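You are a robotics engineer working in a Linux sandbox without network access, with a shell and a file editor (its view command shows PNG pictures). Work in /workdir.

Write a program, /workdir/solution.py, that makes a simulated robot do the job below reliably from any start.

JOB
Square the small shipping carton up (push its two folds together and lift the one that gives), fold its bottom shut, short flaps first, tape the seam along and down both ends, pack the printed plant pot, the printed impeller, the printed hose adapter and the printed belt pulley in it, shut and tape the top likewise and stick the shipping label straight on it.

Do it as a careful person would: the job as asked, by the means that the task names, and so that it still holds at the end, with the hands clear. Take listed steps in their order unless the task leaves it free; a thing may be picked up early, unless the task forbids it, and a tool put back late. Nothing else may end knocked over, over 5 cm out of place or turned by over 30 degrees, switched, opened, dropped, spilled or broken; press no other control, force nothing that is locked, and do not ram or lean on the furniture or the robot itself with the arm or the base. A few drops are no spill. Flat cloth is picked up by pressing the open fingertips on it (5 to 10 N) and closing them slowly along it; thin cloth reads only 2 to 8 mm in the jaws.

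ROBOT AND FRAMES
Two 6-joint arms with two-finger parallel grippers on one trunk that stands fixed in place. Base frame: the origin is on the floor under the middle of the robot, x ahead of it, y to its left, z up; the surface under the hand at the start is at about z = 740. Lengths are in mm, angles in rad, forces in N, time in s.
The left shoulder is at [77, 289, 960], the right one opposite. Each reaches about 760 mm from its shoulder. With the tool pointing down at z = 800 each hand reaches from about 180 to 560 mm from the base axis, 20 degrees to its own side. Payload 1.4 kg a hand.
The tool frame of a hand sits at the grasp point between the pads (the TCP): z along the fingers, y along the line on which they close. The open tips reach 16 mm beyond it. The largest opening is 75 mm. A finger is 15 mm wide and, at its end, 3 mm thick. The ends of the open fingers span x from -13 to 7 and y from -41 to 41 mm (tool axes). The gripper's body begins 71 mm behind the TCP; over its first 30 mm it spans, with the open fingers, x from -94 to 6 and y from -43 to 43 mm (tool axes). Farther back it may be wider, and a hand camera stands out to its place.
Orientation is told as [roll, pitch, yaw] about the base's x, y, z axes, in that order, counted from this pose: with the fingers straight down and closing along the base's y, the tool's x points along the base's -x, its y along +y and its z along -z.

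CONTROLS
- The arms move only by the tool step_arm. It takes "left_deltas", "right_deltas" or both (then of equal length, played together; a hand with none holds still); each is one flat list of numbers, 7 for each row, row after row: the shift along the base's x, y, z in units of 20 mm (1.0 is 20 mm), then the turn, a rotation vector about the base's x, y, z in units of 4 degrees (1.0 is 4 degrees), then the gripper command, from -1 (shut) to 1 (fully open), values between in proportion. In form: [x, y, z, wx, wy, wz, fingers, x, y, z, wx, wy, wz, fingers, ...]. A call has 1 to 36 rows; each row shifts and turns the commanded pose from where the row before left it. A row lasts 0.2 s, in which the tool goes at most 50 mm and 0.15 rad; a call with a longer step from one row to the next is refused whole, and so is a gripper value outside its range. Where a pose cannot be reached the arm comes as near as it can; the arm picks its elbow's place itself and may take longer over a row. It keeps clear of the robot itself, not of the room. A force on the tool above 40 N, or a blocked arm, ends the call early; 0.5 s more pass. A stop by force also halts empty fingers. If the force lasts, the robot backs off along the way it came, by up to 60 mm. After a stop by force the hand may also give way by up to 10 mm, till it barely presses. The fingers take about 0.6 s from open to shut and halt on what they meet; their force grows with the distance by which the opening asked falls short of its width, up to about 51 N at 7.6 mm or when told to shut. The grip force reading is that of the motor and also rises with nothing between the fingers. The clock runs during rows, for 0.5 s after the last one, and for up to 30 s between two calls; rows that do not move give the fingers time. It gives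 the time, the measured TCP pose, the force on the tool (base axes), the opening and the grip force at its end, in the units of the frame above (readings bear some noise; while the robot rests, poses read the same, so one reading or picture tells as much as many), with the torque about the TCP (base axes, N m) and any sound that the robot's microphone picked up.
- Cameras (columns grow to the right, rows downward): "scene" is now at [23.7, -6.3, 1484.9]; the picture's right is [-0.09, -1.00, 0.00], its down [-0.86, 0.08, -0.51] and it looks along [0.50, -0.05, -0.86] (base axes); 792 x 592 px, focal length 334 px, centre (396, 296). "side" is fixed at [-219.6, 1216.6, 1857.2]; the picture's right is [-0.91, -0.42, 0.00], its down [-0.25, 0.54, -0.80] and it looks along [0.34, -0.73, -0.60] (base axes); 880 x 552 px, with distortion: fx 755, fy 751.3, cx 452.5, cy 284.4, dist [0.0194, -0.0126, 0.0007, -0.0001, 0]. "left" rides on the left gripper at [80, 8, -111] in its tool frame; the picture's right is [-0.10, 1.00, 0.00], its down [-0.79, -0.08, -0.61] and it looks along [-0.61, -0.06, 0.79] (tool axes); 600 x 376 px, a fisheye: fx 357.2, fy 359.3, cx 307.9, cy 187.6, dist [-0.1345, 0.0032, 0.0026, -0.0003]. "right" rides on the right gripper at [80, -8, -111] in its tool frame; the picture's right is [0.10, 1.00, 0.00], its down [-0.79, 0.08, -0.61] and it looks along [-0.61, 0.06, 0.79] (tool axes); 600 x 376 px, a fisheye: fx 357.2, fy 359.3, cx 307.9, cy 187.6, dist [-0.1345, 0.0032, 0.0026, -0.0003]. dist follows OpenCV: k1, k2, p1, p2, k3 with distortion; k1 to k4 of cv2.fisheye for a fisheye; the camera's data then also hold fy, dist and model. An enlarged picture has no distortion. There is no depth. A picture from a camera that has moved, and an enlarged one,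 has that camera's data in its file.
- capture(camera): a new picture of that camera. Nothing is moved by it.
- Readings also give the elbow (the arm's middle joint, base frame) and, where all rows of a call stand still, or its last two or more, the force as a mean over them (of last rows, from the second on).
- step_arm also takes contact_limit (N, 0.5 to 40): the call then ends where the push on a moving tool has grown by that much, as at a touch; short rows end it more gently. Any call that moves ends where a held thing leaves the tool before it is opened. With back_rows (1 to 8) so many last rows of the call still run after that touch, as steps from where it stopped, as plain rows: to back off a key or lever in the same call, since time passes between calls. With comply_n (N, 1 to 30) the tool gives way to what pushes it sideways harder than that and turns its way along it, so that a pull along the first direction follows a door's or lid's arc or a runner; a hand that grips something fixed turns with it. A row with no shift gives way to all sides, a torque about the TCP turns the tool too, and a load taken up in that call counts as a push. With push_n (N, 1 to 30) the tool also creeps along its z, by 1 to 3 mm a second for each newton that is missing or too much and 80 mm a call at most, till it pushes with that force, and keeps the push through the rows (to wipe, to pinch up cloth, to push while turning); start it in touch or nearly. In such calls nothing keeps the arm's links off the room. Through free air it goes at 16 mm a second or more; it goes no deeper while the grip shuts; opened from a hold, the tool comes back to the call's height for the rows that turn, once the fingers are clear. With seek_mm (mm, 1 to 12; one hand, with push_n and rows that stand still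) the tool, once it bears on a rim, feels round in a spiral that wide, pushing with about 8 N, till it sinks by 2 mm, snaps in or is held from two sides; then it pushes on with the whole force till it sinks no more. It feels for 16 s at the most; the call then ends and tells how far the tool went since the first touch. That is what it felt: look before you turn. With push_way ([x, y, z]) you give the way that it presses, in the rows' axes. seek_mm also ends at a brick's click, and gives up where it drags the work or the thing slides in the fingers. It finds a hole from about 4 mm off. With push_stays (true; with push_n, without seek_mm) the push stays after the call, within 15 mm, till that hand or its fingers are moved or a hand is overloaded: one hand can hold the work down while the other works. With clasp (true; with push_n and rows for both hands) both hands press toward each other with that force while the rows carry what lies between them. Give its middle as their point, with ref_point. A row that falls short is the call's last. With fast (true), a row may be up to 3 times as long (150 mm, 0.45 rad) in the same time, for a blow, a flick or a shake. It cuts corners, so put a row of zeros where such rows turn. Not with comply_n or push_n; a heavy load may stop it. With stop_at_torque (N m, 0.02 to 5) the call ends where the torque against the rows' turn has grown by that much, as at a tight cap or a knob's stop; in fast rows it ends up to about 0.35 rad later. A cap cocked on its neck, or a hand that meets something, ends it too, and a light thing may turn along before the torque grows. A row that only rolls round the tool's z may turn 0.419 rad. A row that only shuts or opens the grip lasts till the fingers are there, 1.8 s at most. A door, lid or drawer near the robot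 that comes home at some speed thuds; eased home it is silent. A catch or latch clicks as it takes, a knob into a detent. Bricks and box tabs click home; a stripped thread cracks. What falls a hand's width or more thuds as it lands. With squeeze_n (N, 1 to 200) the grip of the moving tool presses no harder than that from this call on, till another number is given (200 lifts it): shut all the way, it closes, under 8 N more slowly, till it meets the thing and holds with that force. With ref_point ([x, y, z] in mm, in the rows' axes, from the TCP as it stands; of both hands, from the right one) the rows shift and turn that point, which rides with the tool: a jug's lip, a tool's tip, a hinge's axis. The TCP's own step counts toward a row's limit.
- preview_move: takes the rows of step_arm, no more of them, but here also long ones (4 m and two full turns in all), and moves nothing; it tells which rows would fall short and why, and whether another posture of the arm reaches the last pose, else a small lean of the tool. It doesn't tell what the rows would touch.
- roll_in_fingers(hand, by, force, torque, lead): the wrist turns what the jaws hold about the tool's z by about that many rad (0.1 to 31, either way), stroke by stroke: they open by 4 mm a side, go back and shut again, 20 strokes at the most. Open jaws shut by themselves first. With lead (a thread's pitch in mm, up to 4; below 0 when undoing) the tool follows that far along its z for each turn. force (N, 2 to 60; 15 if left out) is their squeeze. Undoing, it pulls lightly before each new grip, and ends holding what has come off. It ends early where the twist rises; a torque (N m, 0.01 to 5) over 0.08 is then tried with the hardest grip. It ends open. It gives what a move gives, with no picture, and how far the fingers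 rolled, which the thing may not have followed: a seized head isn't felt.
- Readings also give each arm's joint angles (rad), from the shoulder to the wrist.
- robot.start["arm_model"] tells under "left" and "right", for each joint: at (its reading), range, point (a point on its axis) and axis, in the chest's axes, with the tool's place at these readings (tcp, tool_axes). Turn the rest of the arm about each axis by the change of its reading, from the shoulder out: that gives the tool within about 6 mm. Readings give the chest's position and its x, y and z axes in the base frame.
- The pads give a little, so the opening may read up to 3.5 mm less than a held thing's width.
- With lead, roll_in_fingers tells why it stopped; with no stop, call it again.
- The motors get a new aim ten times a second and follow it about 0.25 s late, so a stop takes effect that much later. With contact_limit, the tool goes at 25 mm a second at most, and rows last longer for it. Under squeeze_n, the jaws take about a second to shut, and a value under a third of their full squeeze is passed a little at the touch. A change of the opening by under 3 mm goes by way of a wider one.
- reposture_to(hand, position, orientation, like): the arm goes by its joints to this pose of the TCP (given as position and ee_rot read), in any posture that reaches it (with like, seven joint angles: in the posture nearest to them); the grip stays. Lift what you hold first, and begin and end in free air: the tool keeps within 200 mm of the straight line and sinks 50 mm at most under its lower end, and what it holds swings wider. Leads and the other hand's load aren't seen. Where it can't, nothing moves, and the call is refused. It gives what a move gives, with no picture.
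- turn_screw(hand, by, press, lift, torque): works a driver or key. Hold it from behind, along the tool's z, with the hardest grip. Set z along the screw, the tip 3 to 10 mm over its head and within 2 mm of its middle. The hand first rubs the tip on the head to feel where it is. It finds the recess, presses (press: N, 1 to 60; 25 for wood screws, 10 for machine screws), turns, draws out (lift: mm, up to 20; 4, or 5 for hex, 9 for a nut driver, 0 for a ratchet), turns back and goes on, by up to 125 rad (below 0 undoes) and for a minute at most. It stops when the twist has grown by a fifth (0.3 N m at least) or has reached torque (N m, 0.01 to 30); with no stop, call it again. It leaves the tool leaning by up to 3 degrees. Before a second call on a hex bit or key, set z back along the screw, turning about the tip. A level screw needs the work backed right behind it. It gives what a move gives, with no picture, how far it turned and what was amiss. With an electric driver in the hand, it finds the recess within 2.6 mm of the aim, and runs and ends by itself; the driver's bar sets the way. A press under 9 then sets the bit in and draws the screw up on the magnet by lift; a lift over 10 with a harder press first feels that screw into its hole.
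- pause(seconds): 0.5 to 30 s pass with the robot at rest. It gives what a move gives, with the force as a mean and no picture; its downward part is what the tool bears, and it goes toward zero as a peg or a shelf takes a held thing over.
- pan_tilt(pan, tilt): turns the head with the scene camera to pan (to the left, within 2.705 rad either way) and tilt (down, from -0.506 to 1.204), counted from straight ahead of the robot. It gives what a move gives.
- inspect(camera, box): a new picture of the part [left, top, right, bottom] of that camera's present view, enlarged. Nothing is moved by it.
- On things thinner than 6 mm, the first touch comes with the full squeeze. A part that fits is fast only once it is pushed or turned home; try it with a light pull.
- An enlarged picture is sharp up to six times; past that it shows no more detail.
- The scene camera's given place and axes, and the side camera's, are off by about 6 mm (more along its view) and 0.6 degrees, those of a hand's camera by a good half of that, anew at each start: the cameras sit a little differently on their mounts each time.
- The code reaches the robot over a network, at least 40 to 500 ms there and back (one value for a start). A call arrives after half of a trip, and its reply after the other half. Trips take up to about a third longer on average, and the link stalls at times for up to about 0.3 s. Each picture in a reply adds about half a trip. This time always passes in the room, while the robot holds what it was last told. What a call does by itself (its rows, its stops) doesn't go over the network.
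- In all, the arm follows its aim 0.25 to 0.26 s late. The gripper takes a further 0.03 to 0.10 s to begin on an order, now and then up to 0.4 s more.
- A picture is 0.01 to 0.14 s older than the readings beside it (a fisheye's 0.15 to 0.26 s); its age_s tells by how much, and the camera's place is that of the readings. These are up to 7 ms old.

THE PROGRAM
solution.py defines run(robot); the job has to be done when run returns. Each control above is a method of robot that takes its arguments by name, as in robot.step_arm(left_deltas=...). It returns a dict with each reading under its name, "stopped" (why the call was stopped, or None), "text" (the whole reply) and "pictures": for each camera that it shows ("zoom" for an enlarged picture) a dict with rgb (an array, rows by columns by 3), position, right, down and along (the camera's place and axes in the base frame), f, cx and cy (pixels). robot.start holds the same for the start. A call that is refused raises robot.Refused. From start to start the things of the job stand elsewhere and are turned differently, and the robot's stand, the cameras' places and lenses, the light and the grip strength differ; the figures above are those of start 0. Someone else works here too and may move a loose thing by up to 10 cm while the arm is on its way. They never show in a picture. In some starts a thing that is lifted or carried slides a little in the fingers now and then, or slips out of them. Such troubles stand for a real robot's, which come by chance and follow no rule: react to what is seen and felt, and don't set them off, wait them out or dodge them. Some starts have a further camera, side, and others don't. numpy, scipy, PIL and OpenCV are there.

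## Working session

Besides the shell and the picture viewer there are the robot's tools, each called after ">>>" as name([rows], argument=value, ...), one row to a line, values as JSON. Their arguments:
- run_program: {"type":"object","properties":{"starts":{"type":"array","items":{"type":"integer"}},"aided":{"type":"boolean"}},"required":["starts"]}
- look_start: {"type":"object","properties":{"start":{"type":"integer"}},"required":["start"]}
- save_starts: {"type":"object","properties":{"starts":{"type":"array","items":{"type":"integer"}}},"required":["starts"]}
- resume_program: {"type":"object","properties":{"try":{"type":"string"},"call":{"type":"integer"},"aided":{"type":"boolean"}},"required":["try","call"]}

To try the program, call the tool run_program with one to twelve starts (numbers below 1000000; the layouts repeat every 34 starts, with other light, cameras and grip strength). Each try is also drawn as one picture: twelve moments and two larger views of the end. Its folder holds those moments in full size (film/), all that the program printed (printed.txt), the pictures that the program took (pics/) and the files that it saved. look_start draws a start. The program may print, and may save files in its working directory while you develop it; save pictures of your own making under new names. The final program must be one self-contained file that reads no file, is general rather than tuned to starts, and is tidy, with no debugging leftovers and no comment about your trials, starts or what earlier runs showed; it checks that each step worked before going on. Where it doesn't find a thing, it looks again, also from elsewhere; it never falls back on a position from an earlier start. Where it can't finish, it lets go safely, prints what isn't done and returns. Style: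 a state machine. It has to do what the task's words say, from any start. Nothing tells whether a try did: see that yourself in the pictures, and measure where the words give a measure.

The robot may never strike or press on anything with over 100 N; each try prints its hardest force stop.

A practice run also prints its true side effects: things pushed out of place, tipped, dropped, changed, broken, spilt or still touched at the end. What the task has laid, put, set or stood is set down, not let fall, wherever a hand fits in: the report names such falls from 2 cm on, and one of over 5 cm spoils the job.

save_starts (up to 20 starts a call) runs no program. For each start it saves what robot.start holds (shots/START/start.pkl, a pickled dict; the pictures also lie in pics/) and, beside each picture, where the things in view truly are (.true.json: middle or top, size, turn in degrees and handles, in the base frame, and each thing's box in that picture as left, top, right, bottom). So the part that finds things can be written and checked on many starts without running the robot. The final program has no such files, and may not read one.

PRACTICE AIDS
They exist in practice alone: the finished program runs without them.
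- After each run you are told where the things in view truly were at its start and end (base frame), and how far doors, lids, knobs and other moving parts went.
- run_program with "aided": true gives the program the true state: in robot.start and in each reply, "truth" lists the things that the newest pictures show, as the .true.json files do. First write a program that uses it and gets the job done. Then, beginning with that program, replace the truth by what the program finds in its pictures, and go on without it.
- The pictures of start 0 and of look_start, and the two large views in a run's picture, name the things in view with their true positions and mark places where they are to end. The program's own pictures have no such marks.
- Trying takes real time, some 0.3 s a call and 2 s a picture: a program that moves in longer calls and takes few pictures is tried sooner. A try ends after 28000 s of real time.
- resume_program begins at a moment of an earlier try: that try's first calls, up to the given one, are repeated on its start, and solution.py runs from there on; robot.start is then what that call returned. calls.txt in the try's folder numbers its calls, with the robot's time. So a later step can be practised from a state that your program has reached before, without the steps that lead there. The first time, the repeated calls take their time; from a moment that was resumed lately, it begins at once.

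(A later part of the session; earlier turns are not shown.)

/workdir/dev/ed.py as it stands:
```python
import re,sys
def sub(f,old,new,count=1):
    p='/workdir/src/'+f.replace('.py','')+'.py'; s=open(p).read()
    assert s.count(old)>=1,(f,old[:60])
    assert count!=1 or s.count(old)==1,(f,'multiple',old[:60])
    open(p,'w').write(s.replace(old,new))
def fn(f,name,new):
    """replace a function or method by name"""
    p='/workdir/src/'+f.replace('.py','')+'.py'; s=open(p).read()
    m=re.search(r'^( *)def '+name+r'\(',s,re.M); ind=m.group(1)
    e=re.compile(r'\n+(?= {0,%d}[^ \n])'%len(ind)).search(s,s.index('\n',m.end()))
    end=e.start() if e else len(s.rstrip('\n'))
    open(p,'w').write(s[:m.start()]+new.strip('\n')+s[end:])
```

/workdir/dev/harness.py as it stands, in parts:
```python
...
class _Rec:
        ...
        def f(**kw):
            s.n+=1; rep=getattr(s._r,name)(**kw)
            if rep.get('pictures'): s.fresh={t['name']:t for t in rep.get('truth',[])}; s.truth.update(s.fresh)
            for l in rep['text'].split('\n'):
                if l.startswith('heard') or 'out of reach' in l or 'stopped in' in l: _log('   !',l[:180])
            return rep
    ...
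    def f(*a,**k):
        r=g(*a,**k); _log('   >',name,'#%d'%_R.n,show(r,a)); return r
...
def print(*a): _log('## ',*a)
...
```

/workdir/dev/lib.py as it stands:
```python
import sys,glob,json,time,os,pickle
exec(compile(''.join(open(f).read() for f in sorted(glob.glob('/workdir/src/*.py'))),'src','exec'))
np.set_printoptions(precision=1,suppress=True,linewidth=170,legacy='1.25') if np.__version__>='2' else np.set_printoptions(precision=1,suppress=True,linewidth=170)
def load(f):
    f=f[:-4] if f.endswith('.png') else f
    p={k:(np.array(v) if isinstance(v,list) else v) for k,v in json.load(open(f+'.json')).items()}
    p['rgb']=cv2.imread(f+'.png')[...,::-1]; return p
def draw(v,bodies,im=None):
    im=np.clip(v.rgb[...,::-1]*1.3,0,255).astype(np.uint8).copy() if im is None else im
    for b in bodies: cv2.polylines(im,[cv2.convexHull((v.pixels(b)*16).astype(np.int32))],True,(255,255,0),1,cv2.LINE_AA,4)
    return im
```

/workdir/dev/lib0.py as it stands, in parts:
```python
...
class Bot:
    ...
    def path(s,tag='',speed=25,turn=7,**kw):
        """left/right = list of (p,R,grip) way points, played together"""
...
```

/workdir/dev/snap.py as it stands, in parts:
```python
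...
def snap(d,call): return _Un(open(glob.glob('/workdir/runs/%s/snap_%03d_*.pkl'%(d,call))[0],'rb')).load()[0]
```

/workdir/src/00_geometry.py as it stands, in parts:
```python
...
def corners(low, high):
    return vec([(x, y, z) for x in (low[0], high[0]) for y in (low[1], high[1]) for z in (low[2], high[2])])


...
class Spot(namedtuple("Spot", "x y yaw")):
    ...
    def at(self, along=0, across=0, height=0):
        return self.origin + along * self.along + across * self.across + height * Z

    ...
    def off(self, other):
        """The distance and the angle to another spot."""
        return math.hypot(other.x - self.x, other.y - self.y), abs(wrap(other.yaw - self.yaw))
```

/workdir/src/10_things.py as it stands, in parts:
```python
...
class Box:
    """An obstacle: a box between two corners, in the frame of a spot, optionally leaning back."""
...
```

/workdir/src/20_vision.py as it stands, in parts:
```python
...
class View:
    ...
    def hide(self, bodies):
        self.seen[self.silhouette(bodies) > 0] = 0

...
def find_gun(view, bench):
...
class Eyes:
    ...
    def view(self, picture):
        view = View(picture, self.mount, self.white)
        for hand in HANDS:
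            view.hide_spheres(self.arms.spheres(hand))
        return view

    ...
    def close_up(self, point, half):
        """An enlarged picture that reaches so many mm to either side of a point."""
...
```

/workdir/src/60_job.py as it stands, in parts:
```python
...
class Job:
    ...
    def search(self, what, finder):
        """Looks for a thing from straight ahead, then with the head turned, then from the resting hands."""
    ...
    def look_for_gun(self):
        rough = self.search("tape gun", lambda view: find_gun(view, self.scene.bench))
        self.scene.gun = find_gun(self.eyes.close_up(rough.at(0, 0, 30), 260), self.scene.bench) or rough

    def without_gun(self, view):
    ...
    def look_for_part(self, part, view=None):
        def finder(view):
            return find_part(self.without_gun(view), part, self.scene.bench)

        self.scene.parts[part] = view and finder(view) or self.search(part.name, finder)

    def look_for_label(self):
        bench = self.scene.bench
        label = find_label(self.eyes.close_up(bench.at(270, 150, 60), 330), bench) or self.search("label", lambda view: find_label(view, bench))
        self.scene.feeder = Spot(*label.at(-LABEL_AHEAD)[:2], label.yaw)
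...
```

```bash
cd /workdir && sed -n 100,135p src/20_vision.py && cat dev/snap.py && ./lf 122 start62 | grep -n -i "gun" | head -20 && grep -n "class Scene" -A45 src/*.py | cut -c1-200
```

```text
        self.view, self.model, self.evidences = view, model, evidences

    def score(self, values):
        return sum(cv2.mean(evidence, mask)[0] * cv2.countNonZero(mask)
                   for evidence, mask in zip(self.evidences, map(self.view.silhouette, self.model(values))))

    def best(self, guesses, step):
        values = vec(max(guesses, key=self.score))
        for scale in (1, .3):
            simplex = np.vstack([values, values + np.diag(vec(step) * scale)])
            values = minimize(lambda v: -self.score(v), values, method="Nelder-Mead",
                              options=dict(initial_simplex=simplex, xatol=.2, fatol=2, maxfev=70 * len(values))).x
        return values

    def quality(self, values):
        """The share of the model's visible silhouette that has the right colour; 0 where little of it shows."""
        masks = [self.view.silhouette(bodies) > 0 for bodies in self.model(values)]
        votes = np.concatenate([evidence[mask] for evidence, mask in zip(self.evidences, masks)])
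        return float((votes > 0).sum() / max(np.count_nonzero(votes), .35 * len(votes), 1))

    def spill(self, values):
        """The share of a rim round the silhouette that has the model's colour too."""
        mask = self.view.silhouette(self.model(values)[0])
        width = max(3, int(.2 * math.sqrt(mask.sum())))
        rim = cv2.dilate(mask, np.ones((2 * width + 1,) * 2, np.uint8)) > cv2.dilate(mask, np.ones((3, 3), np.uint8))
        return float((self.evidences[0][rim] > 0).mean()) if rim.any() else 1.0


def find_mount(pictures):
    """The head camera's error, from where the edges of the robot's own dark plate show."""
    rim = [(PLATE_FRONT, PLATE_SIDE, PLATE_TOP), (PLATE_FRONT, -PLATE_SIDE, PLATE_TOP),
           (PLATE_BACK, -PLATE_SIDE, PLATE_TOP), (PLATE_BACK, PLATE_SIDE, PLATE_TOP)]
    points = np.vstack([np.linspace(a, b, 34)[1:-1] for a, b in zip(rim, rim[1:] + rim[:1])])
    outward = np.repeat([X, -Y, -X, Y], 32, 0)
    cameras = [{**picture, "rgb": np.zeros((1, 1, 3))} for picture in pictures]
    mount = np.zeros(6)
# snap(run_dir, name) -> job with a dummy robot
exec(open('/workdir/dev/lib.py').read())
class _Un(pickle.Unpickler):
    def persistent_load(s,k): return None if k=='robot' else globals()[k[6:]] if k[0]=='c' else next(p for p in PARTS if p.name==k[5:])
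def snap(d,call): return _Un(open(glob.glob('/workdir/runs/%s/snap_%03d_*.pkl'%(d,call))[0],'rb')).load()[0]
src/50_plan.py:248:class Scene:
src/50_plan.py-249-    """Where the things are, as last seen or left."""
src/50_plan.py-250-
src/50_plan.py-251-    def __init__(self):
src/50_plan.py-252-        self.bench = self.board = self.feeder = self.gun = self.carton = None
src/50_plan.py-253-        self.carton_size = (FLAT_LOW, FLAT_HIGH)
src/50_plan.py-254-        self.parts = {}
src/50_plan.py-255-
src/50_plan.py-256-    def fixed_boxes(self, without=None):
src/50_plan.py-257-        boxes = room_boxes(self.bench) if self.bench else []
src/50_plan.py-258-        boxes += [board_box(self.board)] if self.board else []
src/50_plan.py-259-        return boxes + (feeder_boxes(self.feeder) if self.feeder and without != "feeder" else [])
src/50_plan.py-260-
src/50_plan.py-261-    def boxes(self, without=None):
src/50_plan.py-262-        boxes = self.fixed_boxes(without) + [part_box(part, spot) for part, spot in self.parts.items() if part != without]
src/50_plan.py-263-        boxes += gun_boxes(self.gun) if self.gun and without != "gun" else []
src/50_plan.py-264-        return boxes + ([Box(self.carton, *self.carton_size)] if self.carton and without != "carton" else [])
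src/50_plan.py-265-
src/50_plan.py-266-
```

```bash
cd /workdir && cat src/60_job.py | sed -n '/def pack/,$p' | cut -c1-220; ls runs/122_start62/pics | head -100 | tr '\n' ' '
```

```text
    def pack(self):
        """Stands the next part on the carton's floor."""
        arms, part = self.arms, next((part for part in PARTS if part not in self.packed), None)
        if not part:
            self.finished("pack the parts")
            return "crease_short_flaps"
        hand, slot = part.hand, SLOTS[part]
        near, far = self.face_open_carton(part)
        carton = self.scene.carton
        move = best_grasp(hand, part, self.scene.parts[part], (slot.tilt,), self.scene.boxes(part))[2] > 500 and self.plan.better_spot(part)
        if move:
            self.set_aside(move)
        self.pick(hand, part, slot.tilt)
        middle = FLAP * (sin(near) - sin(far)) / 2
        way_in = [slot_aim(part, carton, slot.entry, middle, height) for height in (200, 120, 75)]
        self.travel(speed=28, **{hand: way_in[0]})
        arms.settle(hand)
        self.check_carton(self.open_shape(near, far))
        self.check_carried()
        arms.move(12, **{hand: way_in[1:] + [slot_aim(part, carton, slot.entry, 0, slot.height + 8), slot_aim(part, carton, slot.along, slot.across, slot.height)]})
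        self.set_down(hand, slot_aim(part, carton, slot.along, slot.across, 10))
        self.packed.append(part)
        clear = [slot_aim(part, carton, slot.along, .85 * slot.across, 42), slot_aim(part, carton, slot.entry, .3 * slot.across, 66)]
        arms.move(15, **{hand: clear + way_in[::-1]})
        self.rest(hand)
        return "pack"

    # ------------------------------------------------------------ finishing

    def return_gun(self):
        self.look_for_gun()
        distance, angle = self.scene.gun.off(self.gun_home or self.scene.gun)
        if distance < 22 and angle < 14:
            self.finished("put the tape gun back")
            return "fetch_label"
        self.carry_gun(self.gun_home)
        return "return_gun"

    def fetch_label(self):
        """Feels for the feeder's top, pinches the label's free end, but not the plate under it, and peels it off."""
        arms, label = self.arms, self.look_for_label()
        skew, tilt = best_label_grip(label, self.scene.boxes("feeder"))
        over = feeder_aim(label, skew, tilt)
        self.travel(left=over.shifted(20 * Z))
        height, depth = LABEL_HEIGHT + 14 - arms.touch(50, left=(over, -Z))["left"], 11
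        arms.move(12, left=[over, over.shifted(55 * label.along)])
        for _ in range(4):
            grip = label_aim(label, height, skew, tilt, depth)
            arms.move(10, left=grip.back(depth + 24).opened(36))
            arms.settle("left")
            arms.move(8, left=arms.aim["left"].shifted((depth + 24) * grip.axes[:, 2]))
            width = arms.fingers("left", SHUT)
            if LEAST_LABEL < width < 1.2:
                break
            arms.fingers("left", 36)
            arms.move(10, left=grip.back(depth + 24))
            depth += 7 if width < 1.2 else -8
        else:
            raise Trouble("the label was not gripped")
        arms.move(6, left=[grip.shifted(back * label.along + up * Z) for back, up in ((18, 8), (60, 32), (85, 85))])
        self.skew, self.retry, arms.burden["left"] = skew, "stick_label", label_burden(skew)
        arms.move(12, left=grip.shifted(85 * label.along + 130 * Z))
        return "stick_label"

    def stick_label(self):
        """Checks how the label hangs, lays it on the carton, and presses it on from its far end as the left hand lets go."""
        if self.skew is None:
            return "fetch_label"
        arms, carton, skew = self.arms, self.look_at_shut_carton(), self.skew

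        def holding(spot, height, back=0, tilt=35):
            return label_aim(Spot(*spot.at(back)[:2], spot.yaw), UPRIGHT + height, skew, tilt)

        shown = Spot(*self.eyes.camera.on_level(self.eyes.camera.pixels(carton.at(0, 0, UPRIGHT)), TABLE + UPRIGHT + 65)[:2], carton.yaw)
        self.travel(speed=22, left=holding(shown, 85, 0, 5))
        self.check_carton(standing_shape(UPRIGHT))
        seen = refine_label(self.eyes.close_up(carton.at(0, 0, UPRIGHT), 170), carton, shown, 86, 5)
        if not seen:
            raise Trouble("the label is not in the hand")
        goal = label_goal(carton)
        askew = wrap(seen.yaw - shown.yaw)
        held = Spot(*(goal.origin + shown.origin - seen.origin)[:2], goal.yaw).turned(np.clip(askew, -1.5, 1.5) - askew, goal.origin)
        arms.move(10, 4, left=[holding(held, 110, 0, 20), holding(held, 100)])
        arms.move(5, left=holding(held, 19))
        self.skew, arms.burden["left"], self.retry = None, None, "smooth_label"
        label = self.look_at_label() or goal
        with suppress(Trouble):
            self.travel(right=smoothing_aim(label, -38, UPRIGHT + 40))
            self.smooth(label, -38, 8)
        arms.fingers("left", 8)
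        arms.move(4, left=[holding(held, *stage) for stage in ((21, 12), (33, 22, 40), (48, 32, 45), (68, 42, 50), (103, 50, 55))])
        self.rest("left")
        arms.move(10, right=[arms.aim["right"].free(), arms.aim["right"].free().shifted(35 * Z)])
        return "smooth_label"

    def look_at_label(self):
        carton = self.scene.carton
        return refine_label(self.eyes.close_up(carton.at(0, 0, UPRIGHT), 170), carton, label_goal(carton))

    def smooth_label(self):
        arms = self.arms
        self.rest("right")
        self.look_at_carton(lambda: standing_shape(UPRIGHT), least=.6)
        label = self.look_at_label()
        if not label:
            raise Trouble("the label is not on the carton")
        self.travel(right=smoothing_aim(label, 0, UPRIGHT + 35))
        for along in (0, 38):
            arms.move(10, right=smoothing_aim(label, along, UPRIGHT + 30))
            self.smooth(label, along, 7)
            arms.move(10, right=[arms.aim["right"].free(), arms.aim["right"].free().shifted(35 * Z)])
        self.rest("right")
        label = self.look_at_label()
        if not label:
            raise Trouble("the label did not stay on the carton")
        if label.off(self.scene.carton)[1] < 8:
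            self.finished("stick the label on")
        return "done"

    def smooth(self, label, along, force):
        height = UPRIGHT + 4 - self.arms.touch(right=(smoothing_aim(label, along, UPRIGHT + 4), -Z))["right"]
        self.arms.move(8, right=smoothing_aim(label, along, height, force))


def run(robot):
    Job(robot).run()
000_left.json 000_left.png 000_right.json 000_right.png 000_scene.json 000_scene.png 000_side.json 000_side.png 003_scene.json 003_scene.png 005_scene.json 005_scene.png 006_scene.json 006_scene.png 007_zoom.json 007_zoom.png 008_zoom.json 008_zoom.png 012_zoom.json 012_zoom.png 022_zoom.json 022_zoom.png 036_scene.json 036_scene.png 040_scene.json 040_scene.png 041_zoom.json 041_zoom.png 045_zoom.json 045_zoom.png 056_zoom.json 056_zoom.png 072_scene.json 072_scene.png 074_zoom.json 074_zoom.png 083_scene.json 083_scene.png 085_zoom.json 085_zoom.png 093_scene.json 093_scene.png 097_zoom.json 097_zoom.png 121_zoom.json 121_zoom.png 122_zoom.json 122_zoom.png 125_zoom.json 125_zoom.png 131_zoom.json 131_zoom.png 133_zoom.json 133_zoom.png 136_zoom.json 136_zoom.png 137_zoom.json 137_zoom.png 138_zoom.json 138_zoom.png 141_zoom.json 141_zoom.png 159_zoom.json 159_zoom.png 161_zoom.json 161_zoom.png 165_zoom.json 165_zoom.png 183_zoom.json 183_zoom.png 184_scene.json 184_scene.png 185_zoom.json 185_zoom.png 188_zoom.json 188_zoom.png 197_zoom.json 197_zoom.png 205_zoom.json 205_zoom.png 219_zoom.json 219_zoom.png 222_zoom.json 222_zoom.png 226_zoom.json 226_zoom.png 250_zoom.json 250_zoom.png 251_zoom.json 251_zoom.png 252_zoom.json 252_zoom.png 253_zoom.json 253_zoom.png 255_zoom.json 255_zoom.png 262_zoom.json 262_zoom.png 263_zoom.json 263_zoom.png 
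```

```bash
cd /workdir && cat > /tmp/e.py <<'EOF'
import sys
sys.path.insert(0,'/workdir/dev')
from ed import *
sub('60_job', '''        rough = self.search("tape gun", lambda view: find_gun(view, self.scene.bench))
        self.scene.gun = find_gun(self.eyes.close_up(rough.at(0, 0, 30), 260), self.scene.bench) or rough
''', '''        def finder(view):
            view.hide([self.scene.carton_box().corners()])          # the tape on the carton has the colour of the roll
            return find_gun(view, self.scene.bench)

        rough = self.search("tape gun", finder)
        close = finder(self.eyes.close_up(rough.at(0, 0, 30), 260))
        self.scene.gun = close if close and close.off(rough)[0] < 50 else rough
''')
sub('50_plan', '''        return boxes + ([Box(self.carton, *self.carton_size)] if self.carton and without != "carton" else [])
''', '''        return boxes + ([self.carton_box()] if self.carton and without != "carton" else [])

    def carton_box(self):
        return Box(self.carton, *self.carton_size)
''')
EOF
python3 /tmp/e.py; ./mk none; sed -n '/^class Eyes/,$p' src/30_arms.py src/20_vision.py | head -90; cat dev/lib.py
```

```text
14:44:44
class Eyes:
    """The head's camera, corrected by its mount's error, and the hands' cameras."""

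    def __init__(self, robot, arms):
        self.robot, self.arms = robot, arms
        self.mount, self.white, self.camera = np.zeros(6), None, None

    def picture(self, pan, tilt):
        self.arms.note(self.robot.pan_tilt(pan=pan, tilt=tilt))
        picture = self.robot.capture(camera="scene")["pictures"]["scene"]
        self.camera = View(picture)
        return picture

    def calibrate(self):
        pictures = [self.picture(0, tilt) for tilt in (1.2, 1.05)]
        self.mount = find_mount(pictures)
        self.white = View(pictures[-1], self.mount).find_white()
        return self.view(pictures[-1])

    def view(self, picture):
        view = View(picture, self.mount, self.white)
        for hand in HANDS:
            view.hide_spheres(self.arms.spheres(hand))
        return view

    def overview(self):
        return self.view(self.robot.capture(camera="scene")["pictures"]["scene"])

    def close_up(self, point, half):
        """An enlarged picture that reaches so many mm to either side of a point."""
        rows, columns = self.camera.size
        wide = min(half * self.camera.focal[0] / ((point - self.camera.position) @ self.camera.axes[:, 2]), columns / 2)
        reach = vec(wide, wide * rows / columns)
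        middle = np.clip(self.camera.pixels(point), reach, vec(columns, rows) - reach)
        box = [int(v) for v in (*(middle - reach), *(middle + reach))]
        return self.view(self.robot.inspect(camera="scene", box=box)["pictures"]["zoom"])

    def from_hand(self, hand):
        self.arms.pause(.5)
        view = View(self.robot.inspect(camera=hand, box=[60, 38, 540, 338])["pictures"]["zoom"])
        colours = view.rgb[::4, ::4].reshape(-1, 3)
        plain = colours[(colours.min(1) > .72 * colours.max(1)) & (colours.max(1) > 70)]
        view.white = np.median(plain, 0) if len(plain) > 200 else self.white
        return view


import sys,glob,json,time,os,pickle
exec(compile(''.join(open(f).read() for f in sorted(glob.glob('/workdir/src/*.py'))),'src','exec'))
np.set_printoptions(precision=1,suppress=True,linewidth=170,legacy='1.25') if np.__version__>='2' else np.set_printoptions(precision=1,suppress=True,linewidth=170)
def load(f):
    f=f[:-4] if f.endswith('.png') else f
    p={k:(np.array(v) if isinstance(v,list) else v) for k,v in json.load(open(f+'.json')).items()}
    p['rgb']=cv2.imread(f+'.png')[...,::-1]; return p
def draw(v,bodies,im=None):
    im=np.clip(v.rgb[...,::-1]*1.3,0,255).astype(np.uint8).copy() if im is None else im
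    for b in bodies: cv2.polylines(im,[cv2.convexHull((v.pixels(b)*16).astype(np.int32))],True,(255,255,0),1,cv2.LINE_AA,4)
    return im
```

```bash
cd /workdir && cat > dev/gt.py <<'EOF'
exec(open('/workdir/dev/snap.py').read())
import re
from multiprocessing import Pool
def one(f):
    d=f.split('/')[-2]; call=int(re.search(r'snap_(\d+)',f).group(1))
    j=snap(d,call)
    scenes=[p for p in sorted(glob.glob(f'/workdir/runs/{d}/pics/*_scene.png')) if call<int(os.path.basename(p)[:3])<=call+3]
    if not scenes: return f'{d} {call} none'
    n=int(os.path.basename(scenes[0])[:3])
    out=[]
    for p in (scenes[0], f'/workdir/runs/{d}/pics/{n+1:03d}_zoom.png'):
        if not os.path.exists(p): continue
        for hide in (0,1):
            v=j.eyes.view(load(p))
            if hide: v.hide([j.scene.carton_box().corners()])
            g=find_gun(v,j.scene.bench)
            out.append(None if g is None else tuple(int(x) for x in g))
    return f'{d} {call} {f.split("_")[-1]} {out}'
fs=sorted(glob.glob('/workdir/runs/122_start*/snap_*_return_gun.pkl')+glob.glob('/workdir/runs/122_start*/snap_*_tape.pkl'))
fs=[f for f in fs if 'check' not in f]
with Pool(8) as P:
    for r in P.map(one,fs): print(r)
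EOF
time python3 dev/gt.py
```

```text
122_start34 144 none
122_start34 408 tape.pkl [(465, -514, -130), (465, -514, -130)]
122_start34 469 none
122_start34 495 none
122_start36 167 none
122_start36 440 none
122_start36 501 none
122_start36 527 none
122_start40 256 none
122_start49 186 none
122_start49 469 none
122_start49 529 none
122_start49 553 none
122_start50 204 none
122_start50 469 none
122_start50 532 none
122_start50 561 none
122_start51 197 none
122_start51 498 none
122_start51 558 none
122_start51 582 none
122_start56 216 none
122_start56 240 none
122_start56 529 none
122_start56 590 none
122_start56 613 none
122_start60 175 none
122_start60 441 none
122_start60 502 none
122_start60 540 none
122_start61 167 none
122_start61 489 none
122_start61 514 none
122_start61 576 none
122_start61 601 none
122_start62 149 none
122_start62 425 none
122_start62 485 none
122_start62 509 none
122_start62 517 none
122_start62 525 none
real	0m1.391s
user	0m1.290s
sys	0m0.227s
```

```bash
cd /workdir && ls runs/122_start62/pics | grep png | tail -40 | tr '\n' ' '; ls runs/122_start62/snap* | tail -8; grep -n "capture\|inspect" runs/122_start62/calls.txt | tail -22 | cut -c1-120
```

```text
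403_scene.png 406_zoom.png 409_zoom.png 417_zoom.png 425_zoom.png 433_scene.png 436_zoom.png 438_zoom.png 454_zoom.png 456_zoom.png 460_zoom.png 476_zoom.png 477_scene.png 478_zoom.png 481_zoom.png 489_zoom.png 496_zoom.png 509_zoom.png 512_zoom.png 515_zoom.png 536_zoom.png 537_zoom.png 538_scene.png 539_zoom.png 542_zoom.png 550_zoom.png 562_scene.png 563_zoom.png 570_scene.png 571_zoom.png 578_scene.png 579_zoom.png 580_zoom.png 591_zoom.png 594_zoom.png 595_zoom.png 598_zoom.png 609_zoom.png 610_zoom.png 623_zoom.png runs/122_start62/snap_525_return_gun.json
runs/122_start62/snap_525_return_gun.pkl
runs/122_start62/snap_527_fetch_label.json
runs/122_start62/snap_527_fetch_label.pkl
runs/122_start62/snap_538_stick_label.json
runs/122_start62/snap_538_stick_label.pkl
runs/122_start62/snap_554_smooth_label.json
runs/122_start62/snap_554_smooth_label.pkl
461:461 1044.0 s inspect
464:464 1053.0 s inspect
484:484 1110.9 s inspect
485:485 1111.4 s inspect
486:486 1112.0 s capture
487:487 1112.8 s inspect
490:490 1119.9 s inspect
498:498 1130.2 s inspect
510:510 1157.0 s capture
511:511 1157.8 s inspect
518:518 1166.6 s capture
519:519 1167.4 s inspect
526:526 1176.2 s capture
527:527 1177.0 s inspect
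528:528 1177.8 s inspect
539:539 1201.2 s inspect
542:542 1213.1 s inspect
543:543 1213.7 s inspect
546:546 1221.3 s inspect
556:556 1250.8 s inspect
557:557 1251.5 s inspect
570:570 1277.7 s inspect
```

```bash
cd /workdir && cat dev/pic.py | head -20; python3 - <<'EOF'
import re
s=open('/workdir/dev/gt.py').read()
a=s.index("    scenes=[p"); b=s.index("    out=[]")
s=s[:a]+'''    calls=[(int(l.split()[0]),l.split()[3]) for l in open(f'/workdir/runs/{d}/calls.txt') if len(l.split())>3 and l.split()[3] in('capture','inspect')]
    pics=[p for p in sorted(glob.glob(f'/workdir/runs/{d}/pics/*.png')) if not os.path.basename(p).startswith('000')]
    if len(calls)!=len(pics): return f'{d} mismatch {len(calls)} {len(pics)}'
    k=next((i for i,(c,n) in enumerate(calls) if c>call and n=='capture'),None)
    if k is None: return 'none'
'''+s[b:].replace("(scenes[0], f'/workdir/runs/{d}/pics/{n+1:03d}_zoom.png')","pics[k:k+2]")
open('/workdir/dev/gt.py','w').write(s)
EOF
time python3 dev/gt.py
```

```text
# pic.py run call -> name of the picture taken by that call (or the next one)
import sys,glob,os,re
def pic(run,call):
    d=sorted(glob.glob('/workdir/runs/%s*'%run))[0]; L=[l.split() for l in open(d+'/calls.txt')]
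    looks=[int(l[0]) for l in L if l[-1] in('inspect','capture','pan_tilt')]
    P=sorted((f for f in glob.glob(d+'/pics/*.png') if not os.path.basename(f).startswith('000')),key=lambda f:int(os.path.basename(f).split('_')[0]))
    Z=[f for f in P if 'zoom' in f]; I=[int(l[0]) for l in L if l[-1]=='inspect']
    k=next(i for i,c in enumerate(I) if c>=call)
    return Z[k-len(I)] if len(Z)<len(I) else Z[k]
if __name__=='__main__':
    a=sys.argv[1:]; print(*[pic(r,int(c)) for r,c in zip(a[::2],a[1::2])])
122_start34 144 tape.pkl [(467, -512, -128), (467, -512, -128), (466, -514, -129), (466, -514, -129)]
122_start34 408 tape.pkl [(464, -514, -130), (464, -514, -130), (465, -514, -130), (465, -514, -130)]
122_start34 469 gun.pkl [(466, -515, -128), (466, -515, -128), (466, -515, -129), (466, -515, -129)]
122_start34 495 gun.pkl [(546, -380, -14), (546, -380, -14), (547, -381, -14), (547, -381, -14)]
122_start36 167 tape.pkl [(281, -391, -94), (281, -391, -94), (282, -393, -94), (282, -393, -94)]
122_start36 440 tape.pkl [(278, -383, -94), (278, -383, -94), (279, -385, -94), (279, -385, -94)]
122_start36 501 gun.pkl [(278, -383, -95), (278, -383, -95), (278, -384, -95), (278, -384, -95)]
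122_start36 527 gun.pkl [(555, -317, 7), (555, -317, 7), (556, -317, 7), (556, -317, 7)]
122_start40 256 tape.pkl [(249, -384, -98), (249, -384, -98), (250, -386, -97), (250, -386, -97)]
122_start49 186 tape.pkl [(341, -392, -87), (341, -392, -87), (342, -393, -87), (342, -393, -87)]
122_start49 469 tape.pkl [(346, -386, -87), (346, -386, -87), (347, -388, -87), (347, -388, -87)]
122_start49 529 gun.pkl [(346, -389, -87), (346, -389, -87), (347, -390, -86), (347, -390, -86)]
122_start49 553 gun.pkl [(606, -310, 8), (606, -310, 8), (607, -310, 8), (607, -310, 8)]
122_start50 204 tape.pkl [(550, -387, -91), (550, -386, -91), (552, -388, -90), (552, -388, -90)]
122_start50 469 tape.pkl [(556, -393, -91), (556, -392, -91), (559, -394, -91), (559, -394, -91)]
122_start50 532 gun.pkl [(553, -390, -92), (552, -390, -92), (555, -391, -91), (555, -391, -91)]
122_start50 561 gun.pkl [(594, -335, 23), (594, -335, 23), (597, -336, 23), (597, -336, 23)]
122_start51 197 tape.pkl [(504, -409, -108), (504, -409, -108), (506, -410, -108), (506, -410, -108)]
122_start51 498 tape.pkl [(507, -403, -108), (507, -403, -108), (508, -404, -108), (508, -404, -108)]
122_start51 558 gun.pkl [(507, -407, -108), (507, -407, -108), (508, -408, -108), (508, -408, -108)]
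122_start51 582 gun.pkl [(583, -338, 12), (583, -338, 12), (584, -339, 12), (584, -339, 12)]
122_start56 216 tape.pkl [(411, -394, -79), (411, -394, -79), (411, -396, -79), (411, -396, -79)]
122_start56 240 tape.pkl [(389, -380, -77), (389, -380, -77), (391, -383, -76), (391, -383, -76)]
122_start56 529 tape.pkl [(411, -383, -79), (411, -383, -79), (412, -385, -79), (412, -385, -79)]
122_start56 590 gun.pkl [(411, -384, -79), (411, -384, -79), (413, -386, -78), (413, -386, -78)]
122_start56 613 gun.pkl [(716, -323, 2), (716, -323, 2), (718, -324, 3), (718, -324, 3)]
122_start60 175 tape.pkl [(597, -423, -75), (597, -423, -75), (599, -425, -75), (599, -425, -75)]
122_start60 441 tape.pkl [(603, -428, -76), (603, -428, -76), (605, -430, -76), (605, -430, -76)]
122_start60 502 gun.pkl [(601, -434, -77), (601, -434, -77), (603, -436, -77), (603, -436, -77)]
122_start60 540 gun.pkl [(676, -374, 0), (676, -374, 0), (677, -375, 0), (677, -375, 0)]
122_start61 167 tape.pkl [(527, -407, -109), (527, -407, -109), (528, -409, -109), (528, -409, -109)]
122_start61 489 tape.pkl [(518, -419, -108), (518, -419, -108), (519, -419, -108), (519, -419, -108)]
122_start61 514 tape.pkl [(511, -406, -110), (511, -406, -110), (512, -408, -110), (512, -408, -110)]
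122_start61 576 gun.pkl [(517, -419, -109), (517, -419, -109), (518, -420, -108), (518, -420, -108)]
122_start61 601 gun.pkl [(605, -367, -4), (605, -367, -4), (606, -367, -4), (606, -367, -4)]
122_start62 149 tape.pkl [(387, -488, -127), (387, -488, -127), (388, -488, -127), (388, -488, -127)]
122_start62 425 tape.pkl [(383, -496, -129), (383, -496, -129), (384, -495, -129), (384, -495, -129)]
122_start62 485 gun.pkl [(383, -494, -130), (383, -494, -130), (384, -493, -130), (384, -493, -130)]
122_start62 509 gun.pkl [(549, -401, 6), (549, -401, 6), (530, -108, -147), (551, -403, 6)]
122_start62 517 gun.pkl [(550, -400, 6), (550, -400, 6), (529, -108, -145), (551, -403, 6)]
122_start62 525 gun.pkl [(549, -400, 6), (549, -400, 6), (551, -403, 6), (551, -403, 6)]
real	0m27.885s
user	0m53.133s
sys	0m0.610s
```

```bash
cd /workdir && ./mk none "_MOST=6"
```

```text
14:45:58
```

>>> run_program(starts=[35,40,47,46,58,59,37,63,64,65,66,67], aided=true)

```text
start 35: the program ran to its end; ended at 123 s after 59 calls; force stops 4, the hardest at 52 N; side effects: none; picture: runs/123_start35/film.png
truly, at the start (base frame, mm): small shipping carton middle [350.0, 69.0, 742.0], turned -3.0 degrees; printed plant pot middle [328.0, 434.0, 764.0], turned -4.0 degrees; small shipping carton inside top [347.0, 25.0, 818.0], turned -3.0 degrees; printed impeller middle [262.0, 307.0, 753.0], turned 165.0 degrees; printed hose adapter middle [394.0, -203.0, 759.0], turned -132.0 degrees; printed belt pulley middle [313.0, -378.0, 751.0], turned 34.0 degrees; shipping label middle [364.0, 294.0, 815.0], turned -72.0 degrees; label feeder middle [388.0, 302.0, 777.0], turned -72.0 degrees; small shipping carton left bottom flap middle [309.0, -13.0, 748.0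], turned to 0.0 degrees (shut 90.0, open 0.0); small shipping carton front bottom flap middle [344.0, -19.0, 742.0], turned to 0.0 degrees (shut 90.0, open 0.0); small shipping carton left top flap middle [319.0, 156.0, 748.0], turned to 0.0 degrees (shut 90.0, open 0.0); small shipping carton front top flap middle [355.0, 158.0, 742.0], turned to 0.0 degrees (shut 90.0, open 0.0); small shipping carton left wall middle [314.0, 71.0, 748.0], turned to 2.0 degrees (shut 90.0, open 0.0); small shipping carton back top flap middle [504.0, 149.0, 751.0], turned to 0.0 degrees (shut 90.0, open 0.0); small shipping carton back bottom flap middle [494.0, -28.0, 751.0], turned to 0.0 degrees (shut 90.0, open 0.0); small shipping carton back wall middle [499.0, 60.0, 751.0], turned to 178.0 degrees (shut 90.0, open 0.0)
truly, at the end (base frame, mm): small shipping carton middle [350.0, 69.0, 742.0], turned -3.0 degrees; printed plant pot middle [328.0, 434.0, 764.0], turned -4.0 degrees; small shipping carton inside top [347.0, 25.0, 818.0], turned -3.0 degrees; printed impeller middle [262.0, 307.0, 753.0], turned 165.0 degrees; printed hose adapter middle [394.0, -203.0, 759.0], turned -132.0 degrees; printed belt pulley middle [313.0, -378.0, 751.0], turned 34.0 degrees; shipping label middle [364.0, 293.0, 815.0], turned -72.0 degrees; label feeder middle [388.0, 302.0, 777.0], turned -72.0 degrees
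truly, parts that move: small shipping carton left bottom flap turns from 90 (shut) to 0 (open) degrees: 0 at the start, 0 to 0 on the way, 0 at the end; small shipping carton front bottom flap turns from 90 (shut) to 0 (open) degrees: 0 at the start, 0 to 0 on the way, 0 at the end; small shipping carton left top flap turns from 90 (shut) to 0 (open) degrees: 0 at the start, 0 to 0 on the way, 0 at the end; small shipping carton front top flap turns from 90 (shut) to 0 (open) degrees: 0 at the start, 0 to 0 on the way, 0 at the end; small shipping carton left wall turns from 90 (shut) to 0 (open) degrees: 2 at the start, 2 to 2 on the way, 2 at the end; small shipping carton back top flap turns from 90 (shut) to 0 (open) degrees: 0 at the start, 0 to 0 on the way, 0 at the end; small shipping carton back bottom flap turns from 90 (shut) to 0 (open) degrees: 0 at the start, 0 to 0 on the way, 0 at the end; small shipping carton back wall turns from 90 (shut) to 0 (open) degrees: 178 at the start, 178 to 178 on the way, 178 at the end

start 40: the program ran to its end; ended at 1126 s after 559 calls; force stops 0; side effects: none; picture: runs/123_start40/film.png
truly, at the start (base frame, mm): small shipping carton middle [401.0, 91.0, 742.0], turned -95.0 degrees; printed plant pot middle [284.0, 305.0, 764.0], turned -40.0 degrees; small shipping carton inside top [356.0, 94.0, 818.0], turned -95.0 degrees; printed impeller middle [260.0, 405.0, 753.0], turned -136.0 degrees; printed hose adapter middle [389.0, -214.0, 759.0], turned 6.0 degrees; printed belt pulley middle [286.0, -284.0, 751.0], turned 129.0 degrees; shipping label middle [550.0, 304.0, 815.0], turned -46.0 degrees; small shipping carton back bottom flap middle [300.0, -52.0, 751.0],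 turned to 0.0 degrees (shut 90.0, open 0.0); small shipping carton right bottom flap middle [302.0, -87.0, 744.0], turned to -0.0 degrees (shut 90.0, open 0.0); small shipping carton back wall middle [389.0, -59.0, 751.0], turned to 178.0 degrees (shut 90.0, open 0.0); small shipping carton right wall middle [386.0, -94.0, 744.0], turned to 2.0 degrees (shut 90.0, open 0.0); small shipping carton front bottom flap middle [312.0, 98.0, 742.0], turned to 0.0 degrees (shut 90.0, open 0.0); small shipping carton left bottom flap middle [319.0, 132.0, 748.0], turned to 0.0 degrees (shut 90.0, open 0.0); small shipping carton back top flap middle [478.0, -66.0, 751.0], turned to 0.0 degrees (shut 90.0, open 0.0); small shipping carton left wall middle [404.0, 126.0, 748.0], turned to 2.0 degrees (shut 90.0, open 0.0); small shipping carton right top flap middle [471.0, -101.0, 744.0], turned to -0.0 degrees (shut 90.0, open 0.0)
truly, at the end (base frame, mm): small shipping carton middle [468.0, -85.0, 792.0], turned -44.0 degrees; printed plant pot middle [410.0, -170.0, 767.0], turned -39.0 degrees; small shipping carton inside top [415.0, -140.0, 748.0], turned -44.0 degrees; printed impeller middle [472.0, -175.0, 760.0], turned 99.0 degrees; printed hose adapter middle [411.0, -111.0, 765.0], turned 67.0 degrees; printed belt pulley middle [352.0, -111.0, 758.0], turned -43.0 degrees; shipping label middle [402.0, -151.0, 845.0], turned -134.0 degrees; small shipping carton back top flap middle [392.0, -172.0, 843.0], turned to 90.4 degrees (shut 90.0, open 0.0); small shipping carton right top flap middle [469.0, -194.0, 834.0], turned to 97.3 degrees (shut 90.0, open 0.0); small shipping carton front top flap middle [442.0, -112.0, 843.0], turned to 90.3 degrees (shut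 90.0, open 0.0); small shipping carton left top flap middle [365.0, -90.0, 836.0], turned to 94.6 degrees (shut 90.0, open 0.0); small shipping carton back wall middle [366.0, -199.0, 792.0], turned to 92.1 degrees (shut 90.0, open 0.0)
truly, parts that move: small shipping carton back bottom flap turns from 90 (shut) to 0 (open) degrees: 0 at the start, -2.3 to 90.7 on the way, 90 at the end; small shipping carton right bottom flap turns from 90 (shut) to 0 (open) degrees: -0 at the start, -1.2 to 171.8 on the way, 89.7 at the end; small shipping carton back wall turns from 90 (shut) to 0 (open) degrees: 178 at the start, 45 to 178 on the way, 92.1 at the end; small shipping carton right wall turns from 90 (shut) to 0 (open) degrees: 2 at the start, 2 to 135 on the way, 87.9 at the end; small shipping carton front bottom flap turns from 90 (shut) to 0 (open) degrees: 0 at the start, -0.1 to 90.7 on the way, 90 at the end; small shipping carton left bottom flap turns from 90 (shut) to 0 (open) degrees: 0 at the start, 0 to 167.9 on the way, 89.7 at the end; small shipping carton back top flap turns from 90 (shut) to 0 (open) degrees: 0 at the start, -27.2 to 90.6 on the way, 90.4 at the end; small shipping carton left wall turns from 90 (shut) to 0 (open) degrees: 2 at the start, 2 to 94.6 on the way, 87.9 at the end

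start 47: the program ran to its end; ended at 1361 s after 674 calls; force stops 0; side effects: none; picture: runs/123_start47/film.png
truly, at the start (base frame, mm): small shipping carton middle [438.0, 21.0, 742.0], turned -80.0 degrees; printed plant pot middle [398.0, 216.0, 764.0], turned 60.0 degrees; small shipping carton inside top [394.0, 13.0, 818.0], turned -80.0 degrees; printed impeller middle [641.0, -32.0, 753.0], turned -125.0 degrees; printed hose adapter middle [408.0, -299.0, 759.0], turned -51.0 degrees; printed belt pulley middle [387.0, -452.0, 751.0], turned 40.0 degrees; shipping label middle [581.0, 215.0, 815.0], turned -23.0 degrees; small shipping carton back bottom flap middle [377.0, -143.0, 751.0], turned to 0.0 degrees (shut 90.0, open 0.0); small shipping carton back wall middle [464.0, -127.0, 751.0], turned to 178.0 degrees (shut 90.0, open 0.0); small shipping carton left bottom flap middle [348.0, 40.0, 748.0], turned to 0.0 degrees (shut 90.0, open 0.0); small shipping carton left wall middle [432.0, 55.0, 748.0], turned to 2.0 degrees (shut 90.0, open 0.0); small shipping carton front bottom flap middle [351.0, 5.0, 742.0], turned to 0.0 degrees (shut 90.0, open 0.0); small shipping carton back top flap middle [552.0, -112.0, 751.0], turned to 0.0 degrees (shut 90.0, open 0.0); small shipping carton left top flap middle [515.0, 70.0, 748.0], turned to 0.0 degrees (shut 90.0, open 0.0); small shipping carton front top flap middle [525.0, 36.0, 742.0], turned to 0.0 degrees (shut 90.0, open 0.0); label feeder middle [591.0, 239.0, 777.0], turned -23.0 degrees
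truly, at the end (base frame, mm): small shipping carton middle [536.0, -42.0, 792.0], turned -44.0 degrees; printed plant pot middle [445.0, -111.0, 769.0], turned 122.0 degrees; small shipping carton inside top [483.0, -98.0, 748.0], turned -44.0 degrees; printed impeller middle [501.0, -112.0, 759.0], turned -157.0 degrees; printed hose adapter middle [477.0, -66.0, 765.0], turned 119.0 degrees; printed belt pulley middle [414.0, -71.0, 758.0], turned -106.0 degrees; shipping label middle [483.0, -101.0, 844.0], turned -134.0 degrees; small shipping carton back top flap middle [457.0, -127.0, 842.0], turned to 90.9 degrees (shut 90.0, open 0.0)
truly, parts that move: small shipping carton back bottom flap turns from 90 (shut) to 0 (open) degrees: 0 at the start, -2.1 to 91.4 on the way, 90 at the end; small shipping carton back wall turns from 90 (shut) to 0 (open) degrees: 178 at the start, 45 to 178 on the way, 90.7 at the end; small shipping carton left bottom flap turns from 90 (shut) to 0 (open) degrees: 0 at the start, 0 to 172 on the way, 89.7 at the end; small shipping carton left wall turns from 90 (shut) to 0 (open) degrees: 2 at the start, 2 to 135 on the way, 89.3 at the end; small shipping carton front bottom flap turns from 90 (shut) to 0 (open) degrees: 0 at the start, -0.1 to 91.9 on the way, 90 at the end; small shipping carton back top flap turns from 90 (shut) to 0 (open) degrees: 0 at the start, -31.2 to 91.3 on the way, 90.9 at the end; small shipping carton left top flap turns from 90 (shut) to 0 (open) degrees: 0 at the start, -31 to 156.1 on the way, 99.7 at the end; small shipping carton front top flap turns from 90 (shut) to 0 (open) degrees: 0 at the start, -16.3 to 90.9 on the way, 90.8 at the end

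start 46: the program ran to its end; ended at 1326 s after 638 calls; force stops 0; side effects: none; picture: runs/123_start46/film.png
truly, at the start (base frame, mm): small shipping carton middle [447.0, 88.0, 742.0], turned -88.0 degrees; printed plant pot middle [481.0, 465.0, 764.0], turned 58.0 degrees; small shipping carton inside top [402.0, 87.0, 818.0], turned -88.0 degrees; printed impeller middle [414.0, 333.0, 753.0], turned -19.0 degrees; printed hose adapter middle [433.0, -208.0, 759.0], turned -24.0 degrees; printed belt pulley middle [403.0, -368.0, 751.0], turned -136.0 degrees; shipping label middle [600.0, 331.0, 815.0], turned -46.0 degrees; small shipping carton back bottom flap middle [362.0, -64.0, 751.0], turned to 0.0 degrees (shut 90.0, open 0.0); small shipping carton left bottom flap middle [361.0, 121.0, 748.0], turned to 0.0 degrees (shut 90.0, open 0.0); small shipping carton front bottom flap middle [358.0, 86.0, 742.0], turned to 0.0 degrees (shut 90.0, open 0.0); small shipping carton left wall middle [446.0, 123.0, 748.0], turned to 2.0 degrees (shut 90.0, open 0.0); small shipping carton back wall middle [451.0, -61.0, 751.0], turned to 178.0 degrees (shut 90.0, open 0.0); small shipping carton left top flap middle [530.0, 126.0, 748.0], turned to 0.0 degrees (shut 90.0, open 0.0); small shipping carton front top flap middle [535.0, 91.0, 742.0], turned to 0.0 degrees (shut 90.0, open 0.0); small shipping carton back top flap middle [540.0, -59.0, 751.0], turned to 0.0 degrees (shut 90.0, open 0.0); label feeder middle [619.0, 350.0, 777.0], turned -46.0 degrees
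truly, at the end (base frame, mm): small shipping carton middle [531.0, 7.0, 792.0], turned -41.0 degrees; printed plant pot middle [484.0, -80.0, 769.0], turned -22.0 degrees; small shipping carton inside top [482.0, -52.0, 748.0], turned -41.0 degrees; printed impeller middle [549.0, -82.0, 760.0], turned -71.0 degrees; printed hose adapter middle [473.0, -20.0, 765.0], turned 71.0 degrees; printed belt pulley middle [413.0, -24.0, 758.0], turned 59.0 degrees; shipping label middle [463.0, -69.0, 845.0], turned -130.0 degrees
truly, parts that move: small shipping carton back bottom flap turns from 90 (shut) to 0 (open) degrees: 0 at the start, -0.5 to 90.5 on the way, 90 at the end; small shipping carton left bottom flap turns from 90 (shut) to 0 (open) degrees: 0 at the start, 0 to 161.5 on the way, 89.7 at the end; small shipping carton front bottom flap turns from 90 (shut) to 0 (open) degrees: 0 at the start, -0.1 to 90.7 on the way, 90 at the end; small shipping carton left wall turns from 90 (shut) to 0 (open) degrees: 2 at the start, 2 to 135 on the way, 88 at the end; small shipping carton back wall turns from 90 (shut) to 0 (open) degrees: 178 at the start, 45 to 178 on the way, 92 at the end; small shipping carton left top flap turns from 90 (shut) to 0 (open) degrees: 0 at the start, -17 to 156.1 on the way, 94.7 at the end; small shipping carton front top flap turns from 90 (shut) to 0 (open) degrees: 0 at the start, -18.3 to 90 on the way, 90 at the end; small shipping carton back top flap turns from 90 (shut) to 0 (open) degrees: 0 at the start, -21 to 90.4 on the way, 90.1 at the end

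start 58: the program ran to its end; ended at 1242 s after 584 calls; force stops 0; side effects: none; picture: runs/123_start58/film.png
truly, at the start (base frame, mm): small shipping carton middle [518.0, 58.0, 742.0], turned -98.0 degrees; printed plant pot middle [391.0, 275.0, 764.0], turned -174.0 degrees; small shipping carton inside top [474.0, 64.0, 818.0], turned -98.0 degrees; printed impeller middle [478.0, 306.0, 753.0], turned -98.0 degrees; printed hose adapter middle [429.0, -217.0, 759.0], turned 85.0 degrees; printed belt pulley middle [391.0, -346.0, 751.0], turned -131.0 degrees; shipping label middle [666.0, 308.0, 815.0], turned -15.0 degrees; small shipping carton back bottom flap middle [409.0, -78.0, 751.0], turned to 0.0 degrees (shut 90.0, open 0.0); small shipping carton right bottom flap middle [408.0, -113.0, 744.0], turned to -0.0 degrees (shut 90.0, open 0.0); small shipping carton back wall middle [497.0, -90.0, 751.0], turned to 178.0 degrees (shut 90.0, open 0.0); small shipping carton front bottom flap middle [430.0, 71.0, 742.0], turned to 0.0 degrees (shut 90.0, open 0.0); small shipping carton left bottom flap middle [439.0, 105.0, 748.0], turned to 0.0 degrees (shut 90.0, open 0.0); small shipping carton back top flap middle [585.0, -103.0, 751.0], turned to 0.0 degrees (shut 90.0, open 0.0); cooling duct middle [455.0, 532.0, 750.0], turned -90.0 degrees; small shipping carton left wall middle [523.0, 93.0, 748.0], turned to 2.0 degrees (shut 90.0, open 0.0); steel thumb nut middle [450.0, 650.0, 749.0], turned -90.0 degrees
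truly, at the end (base frame, mm): small shipping carton middle [538.0, -11.0, 792.0], turned -43.0 degrees; printed plant pot middle [476.0, -95.0, 767.0], turned 151.0 degrees; small shipping carton inside top [485.0, -66.0, 748.0], turned -43.0 degrees; printed impeller middle [549.0, -108.0, 760.0], turned -113.0 degrees; printed hose adapter middle [484.0, -46.0, 765.0], turned -74.0 degrees; printed belt pulley middle [420.0, -42.0, 758.0], turned 77.0 degrees; shipping label middle [470.0, -74.0, 845.0], turned -132.0 degrees; small shipping carton back top flap middle [463.0, -99.0, 843.0], turned to 90.2 degrees (shut 90.0, open 0.0); small shipping carton right top flap middle [540.0, -120.0, 839.0], turned to 90.6 degrees (shut 90.0, open 0.0)
truly, parts that move: small shipping carton back bottom flap turns from 90 (shut) to 0 (open) degrees: 0 at the start, -2.7 to 90.7 on the way, 90 at the end; small shipping carton right bottom flap turns from 90 (shut) to 0 (open) degrees: -0 at the start, -0 to 172 on the way, 89.7 at the end; small shipping carton back wall turns from 90 (shut) to 0 (open) degrees: 178 at the start, 45 to 178 on the way, 92.4 at the end; small shipping carton front bottom flap turns from 90 (shut) to 0 (open) degrees: 0 at the start, -0.1 to 90.7 on the way, 90 at the end; small shipping carton left bottom flap turns from 90 (shut) to 0 (open) degrees: 0 at the start, 0 to 170.4 on the way, 89.7 at the end; small shipping carton back top flap turns from 90 (shut) to 0 (open) degrees: 0 at the start, -25.7 to 90.4 on the way, 90.2 at the end; small shipping carton left wall turns from 90 (shut) to 0 (open) degrees: 2 at the start, 2 to 135 on the way, 87.6 at the end; small shipping carton front top flap turns from 90 (shut) to 0 (open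) degrees: 0 at the start, -19.6 to 90.5 on the way, 90.3 at the end

start 59: the program ran to its end; ended at 1460 s after 729 calls; force stops 1, the hardest at 50 N; side effects: none; picture: runs/123_start59/film.png
truly, at the start (base frame, mm): small shipping carton middle [447.0, -76.0, 742.0], turned -84.0 degrees; printed plant pot middle [392.0, 285.0, 764.0], turned -47.0 degrees; small shipping carton inside top [402.0, -81.0, 818.0], turned -84.0 degrees; printed impeller middle [353.0, 138.0, 753.0], turned 33.0 degrees; printed hose adapter middle [292.0, -353.0, 759.0], turned 76.0 degrees; printed belt pulley middle [299.0, -479.0, 751.0], turned -13.0 degrees; shipping label middle [535.0, 197.0, 815.0], turned -77.0 degrees; small shipping carton left bottom flap middle [358.0, -50.0, 748.0], turned to 0.0 degrees (shut 90.0, open 0.0); small shipping carton left wall middle [443.0, -41.0, 748.0], turned to 2.0 degrees (shut 90.0, open 0.0); small shipping carton front bottom flap middle [358.0, -86.0, 742.0], turned to 0.0 degrees (shut 90.0, open 0.0); small shipping carton back bottom flap middle [374.0, -235.0, 751.0], turned to 0.0 degrees (shut 90.0, open 0.0); small shipping carton back wall middle [463.0, -225.0, 751.0], turned to 178.0 degrees (shut 90.0, open 0.0); small shipping carton left top flap middle [527.0, -32.0, 748.0], turned to 0.0 degrees (shut 90.0, open 0.0); label feeder middle [561.0, 203.0, 777.0], turned -77.0 degrees; small shipping carton front top flap middle [535.0, -67.0, 742.0], turned to 0.0 degrees (shut 90.0, open 0.0); small shipping carton back top flap middle [551.0, -216.0, 751.0], turned to 0.0 degrees (shut 90.0, open 0.0)
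truly, at the end (base frame, mm): small shipping carton middle [457.0, -56.0, 793.0], turned -40.0 degrees; printed plant pot middle [395.0, -147.0, 767.0], turned -97.0 degrees; small shipping carton inside top [408.0, -115.0, 748.0], turned -40.0 degrees; printed impeller middle [459.0, -156.0, 760.0], turned -133.0 degrees; printed hose adapter middle [403.0, -94.0, 765.0], turned -131.0 degrees; printed belt pulley middle [337.0, -85.0, 758.0], turned -157.0 degrees; shipping label middle [379.0, -132.0, 845.0], turned -132.0 degrees; small shipping carton back top flap middle [384.0, -145.0, 843.0], turned to 90.2 degrees (shut 90.0, open 0.0); small shipping carton right top flap middle [464.0, -163.0, 839.0], turned to 90.5 degrees (shut 90.0, open 0.0); small shipping carton front top flap middle [433.0, -86.0, 843.0], turned to 90.3 degrees (shut 90.0, open 0.0); small shipping carton back wall middle [359.0, -175.0, 792.0], turned to 90.6 degrees (shut 90.0, open 0.0); small shipping carton left top flap middle [352.0, -68.0, 836.0], turned to 94.7 degrees (shut 90.0, open 0.0)
truly, parts that move: small shipping carton left bottom flap turns from 90 (shut) to 0 (open) degrees: 0 at the start, 0 to 158.7 on the way, 89.7 at the end; small shipping carton left wall turns from 90 (shut) to 0 (open) degrees: 2 at the start, 2 to 135 on the way, 89.4 at the end; small shipping carton front bottom flap turns from 90 (shut) to 0 (open) degrees: 0 at the start, -0.1 to 91.4 on the way, 90 at the end; small shipping carton back bottom flap turns from 90 (shut) to 0 (open) degrees: 0 at the start, 0 to 91.2 on the way, 90 at the end; small shipping carton back wall turns from 90 (shut) to 0 (open) degrees: 178 at the start, 45 to 178 on the way, 90.6 at the end; small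 shipping carton left top flap turns from 90 (shut) to 0 (open) degrees: 0 at the start, -18.1 to 156 on the way, 94.7 at the end; small shipping carton front top flap turns from 90 (shut) to 0 (open) degrees: 0 at the start, -24.5 to 90.4 on the way, 90.3 at the end; small shipping carton back top flap turns from 90 (shut) to 0 (open) degrees: 0 at the start, -25.4 to 90.5 on the way, 90.2 at the end

start 37: the program ran to its end; ended at 1382 s after 602 calls; force stops 0; side effects: none; picture: runs/123_start37/film.png
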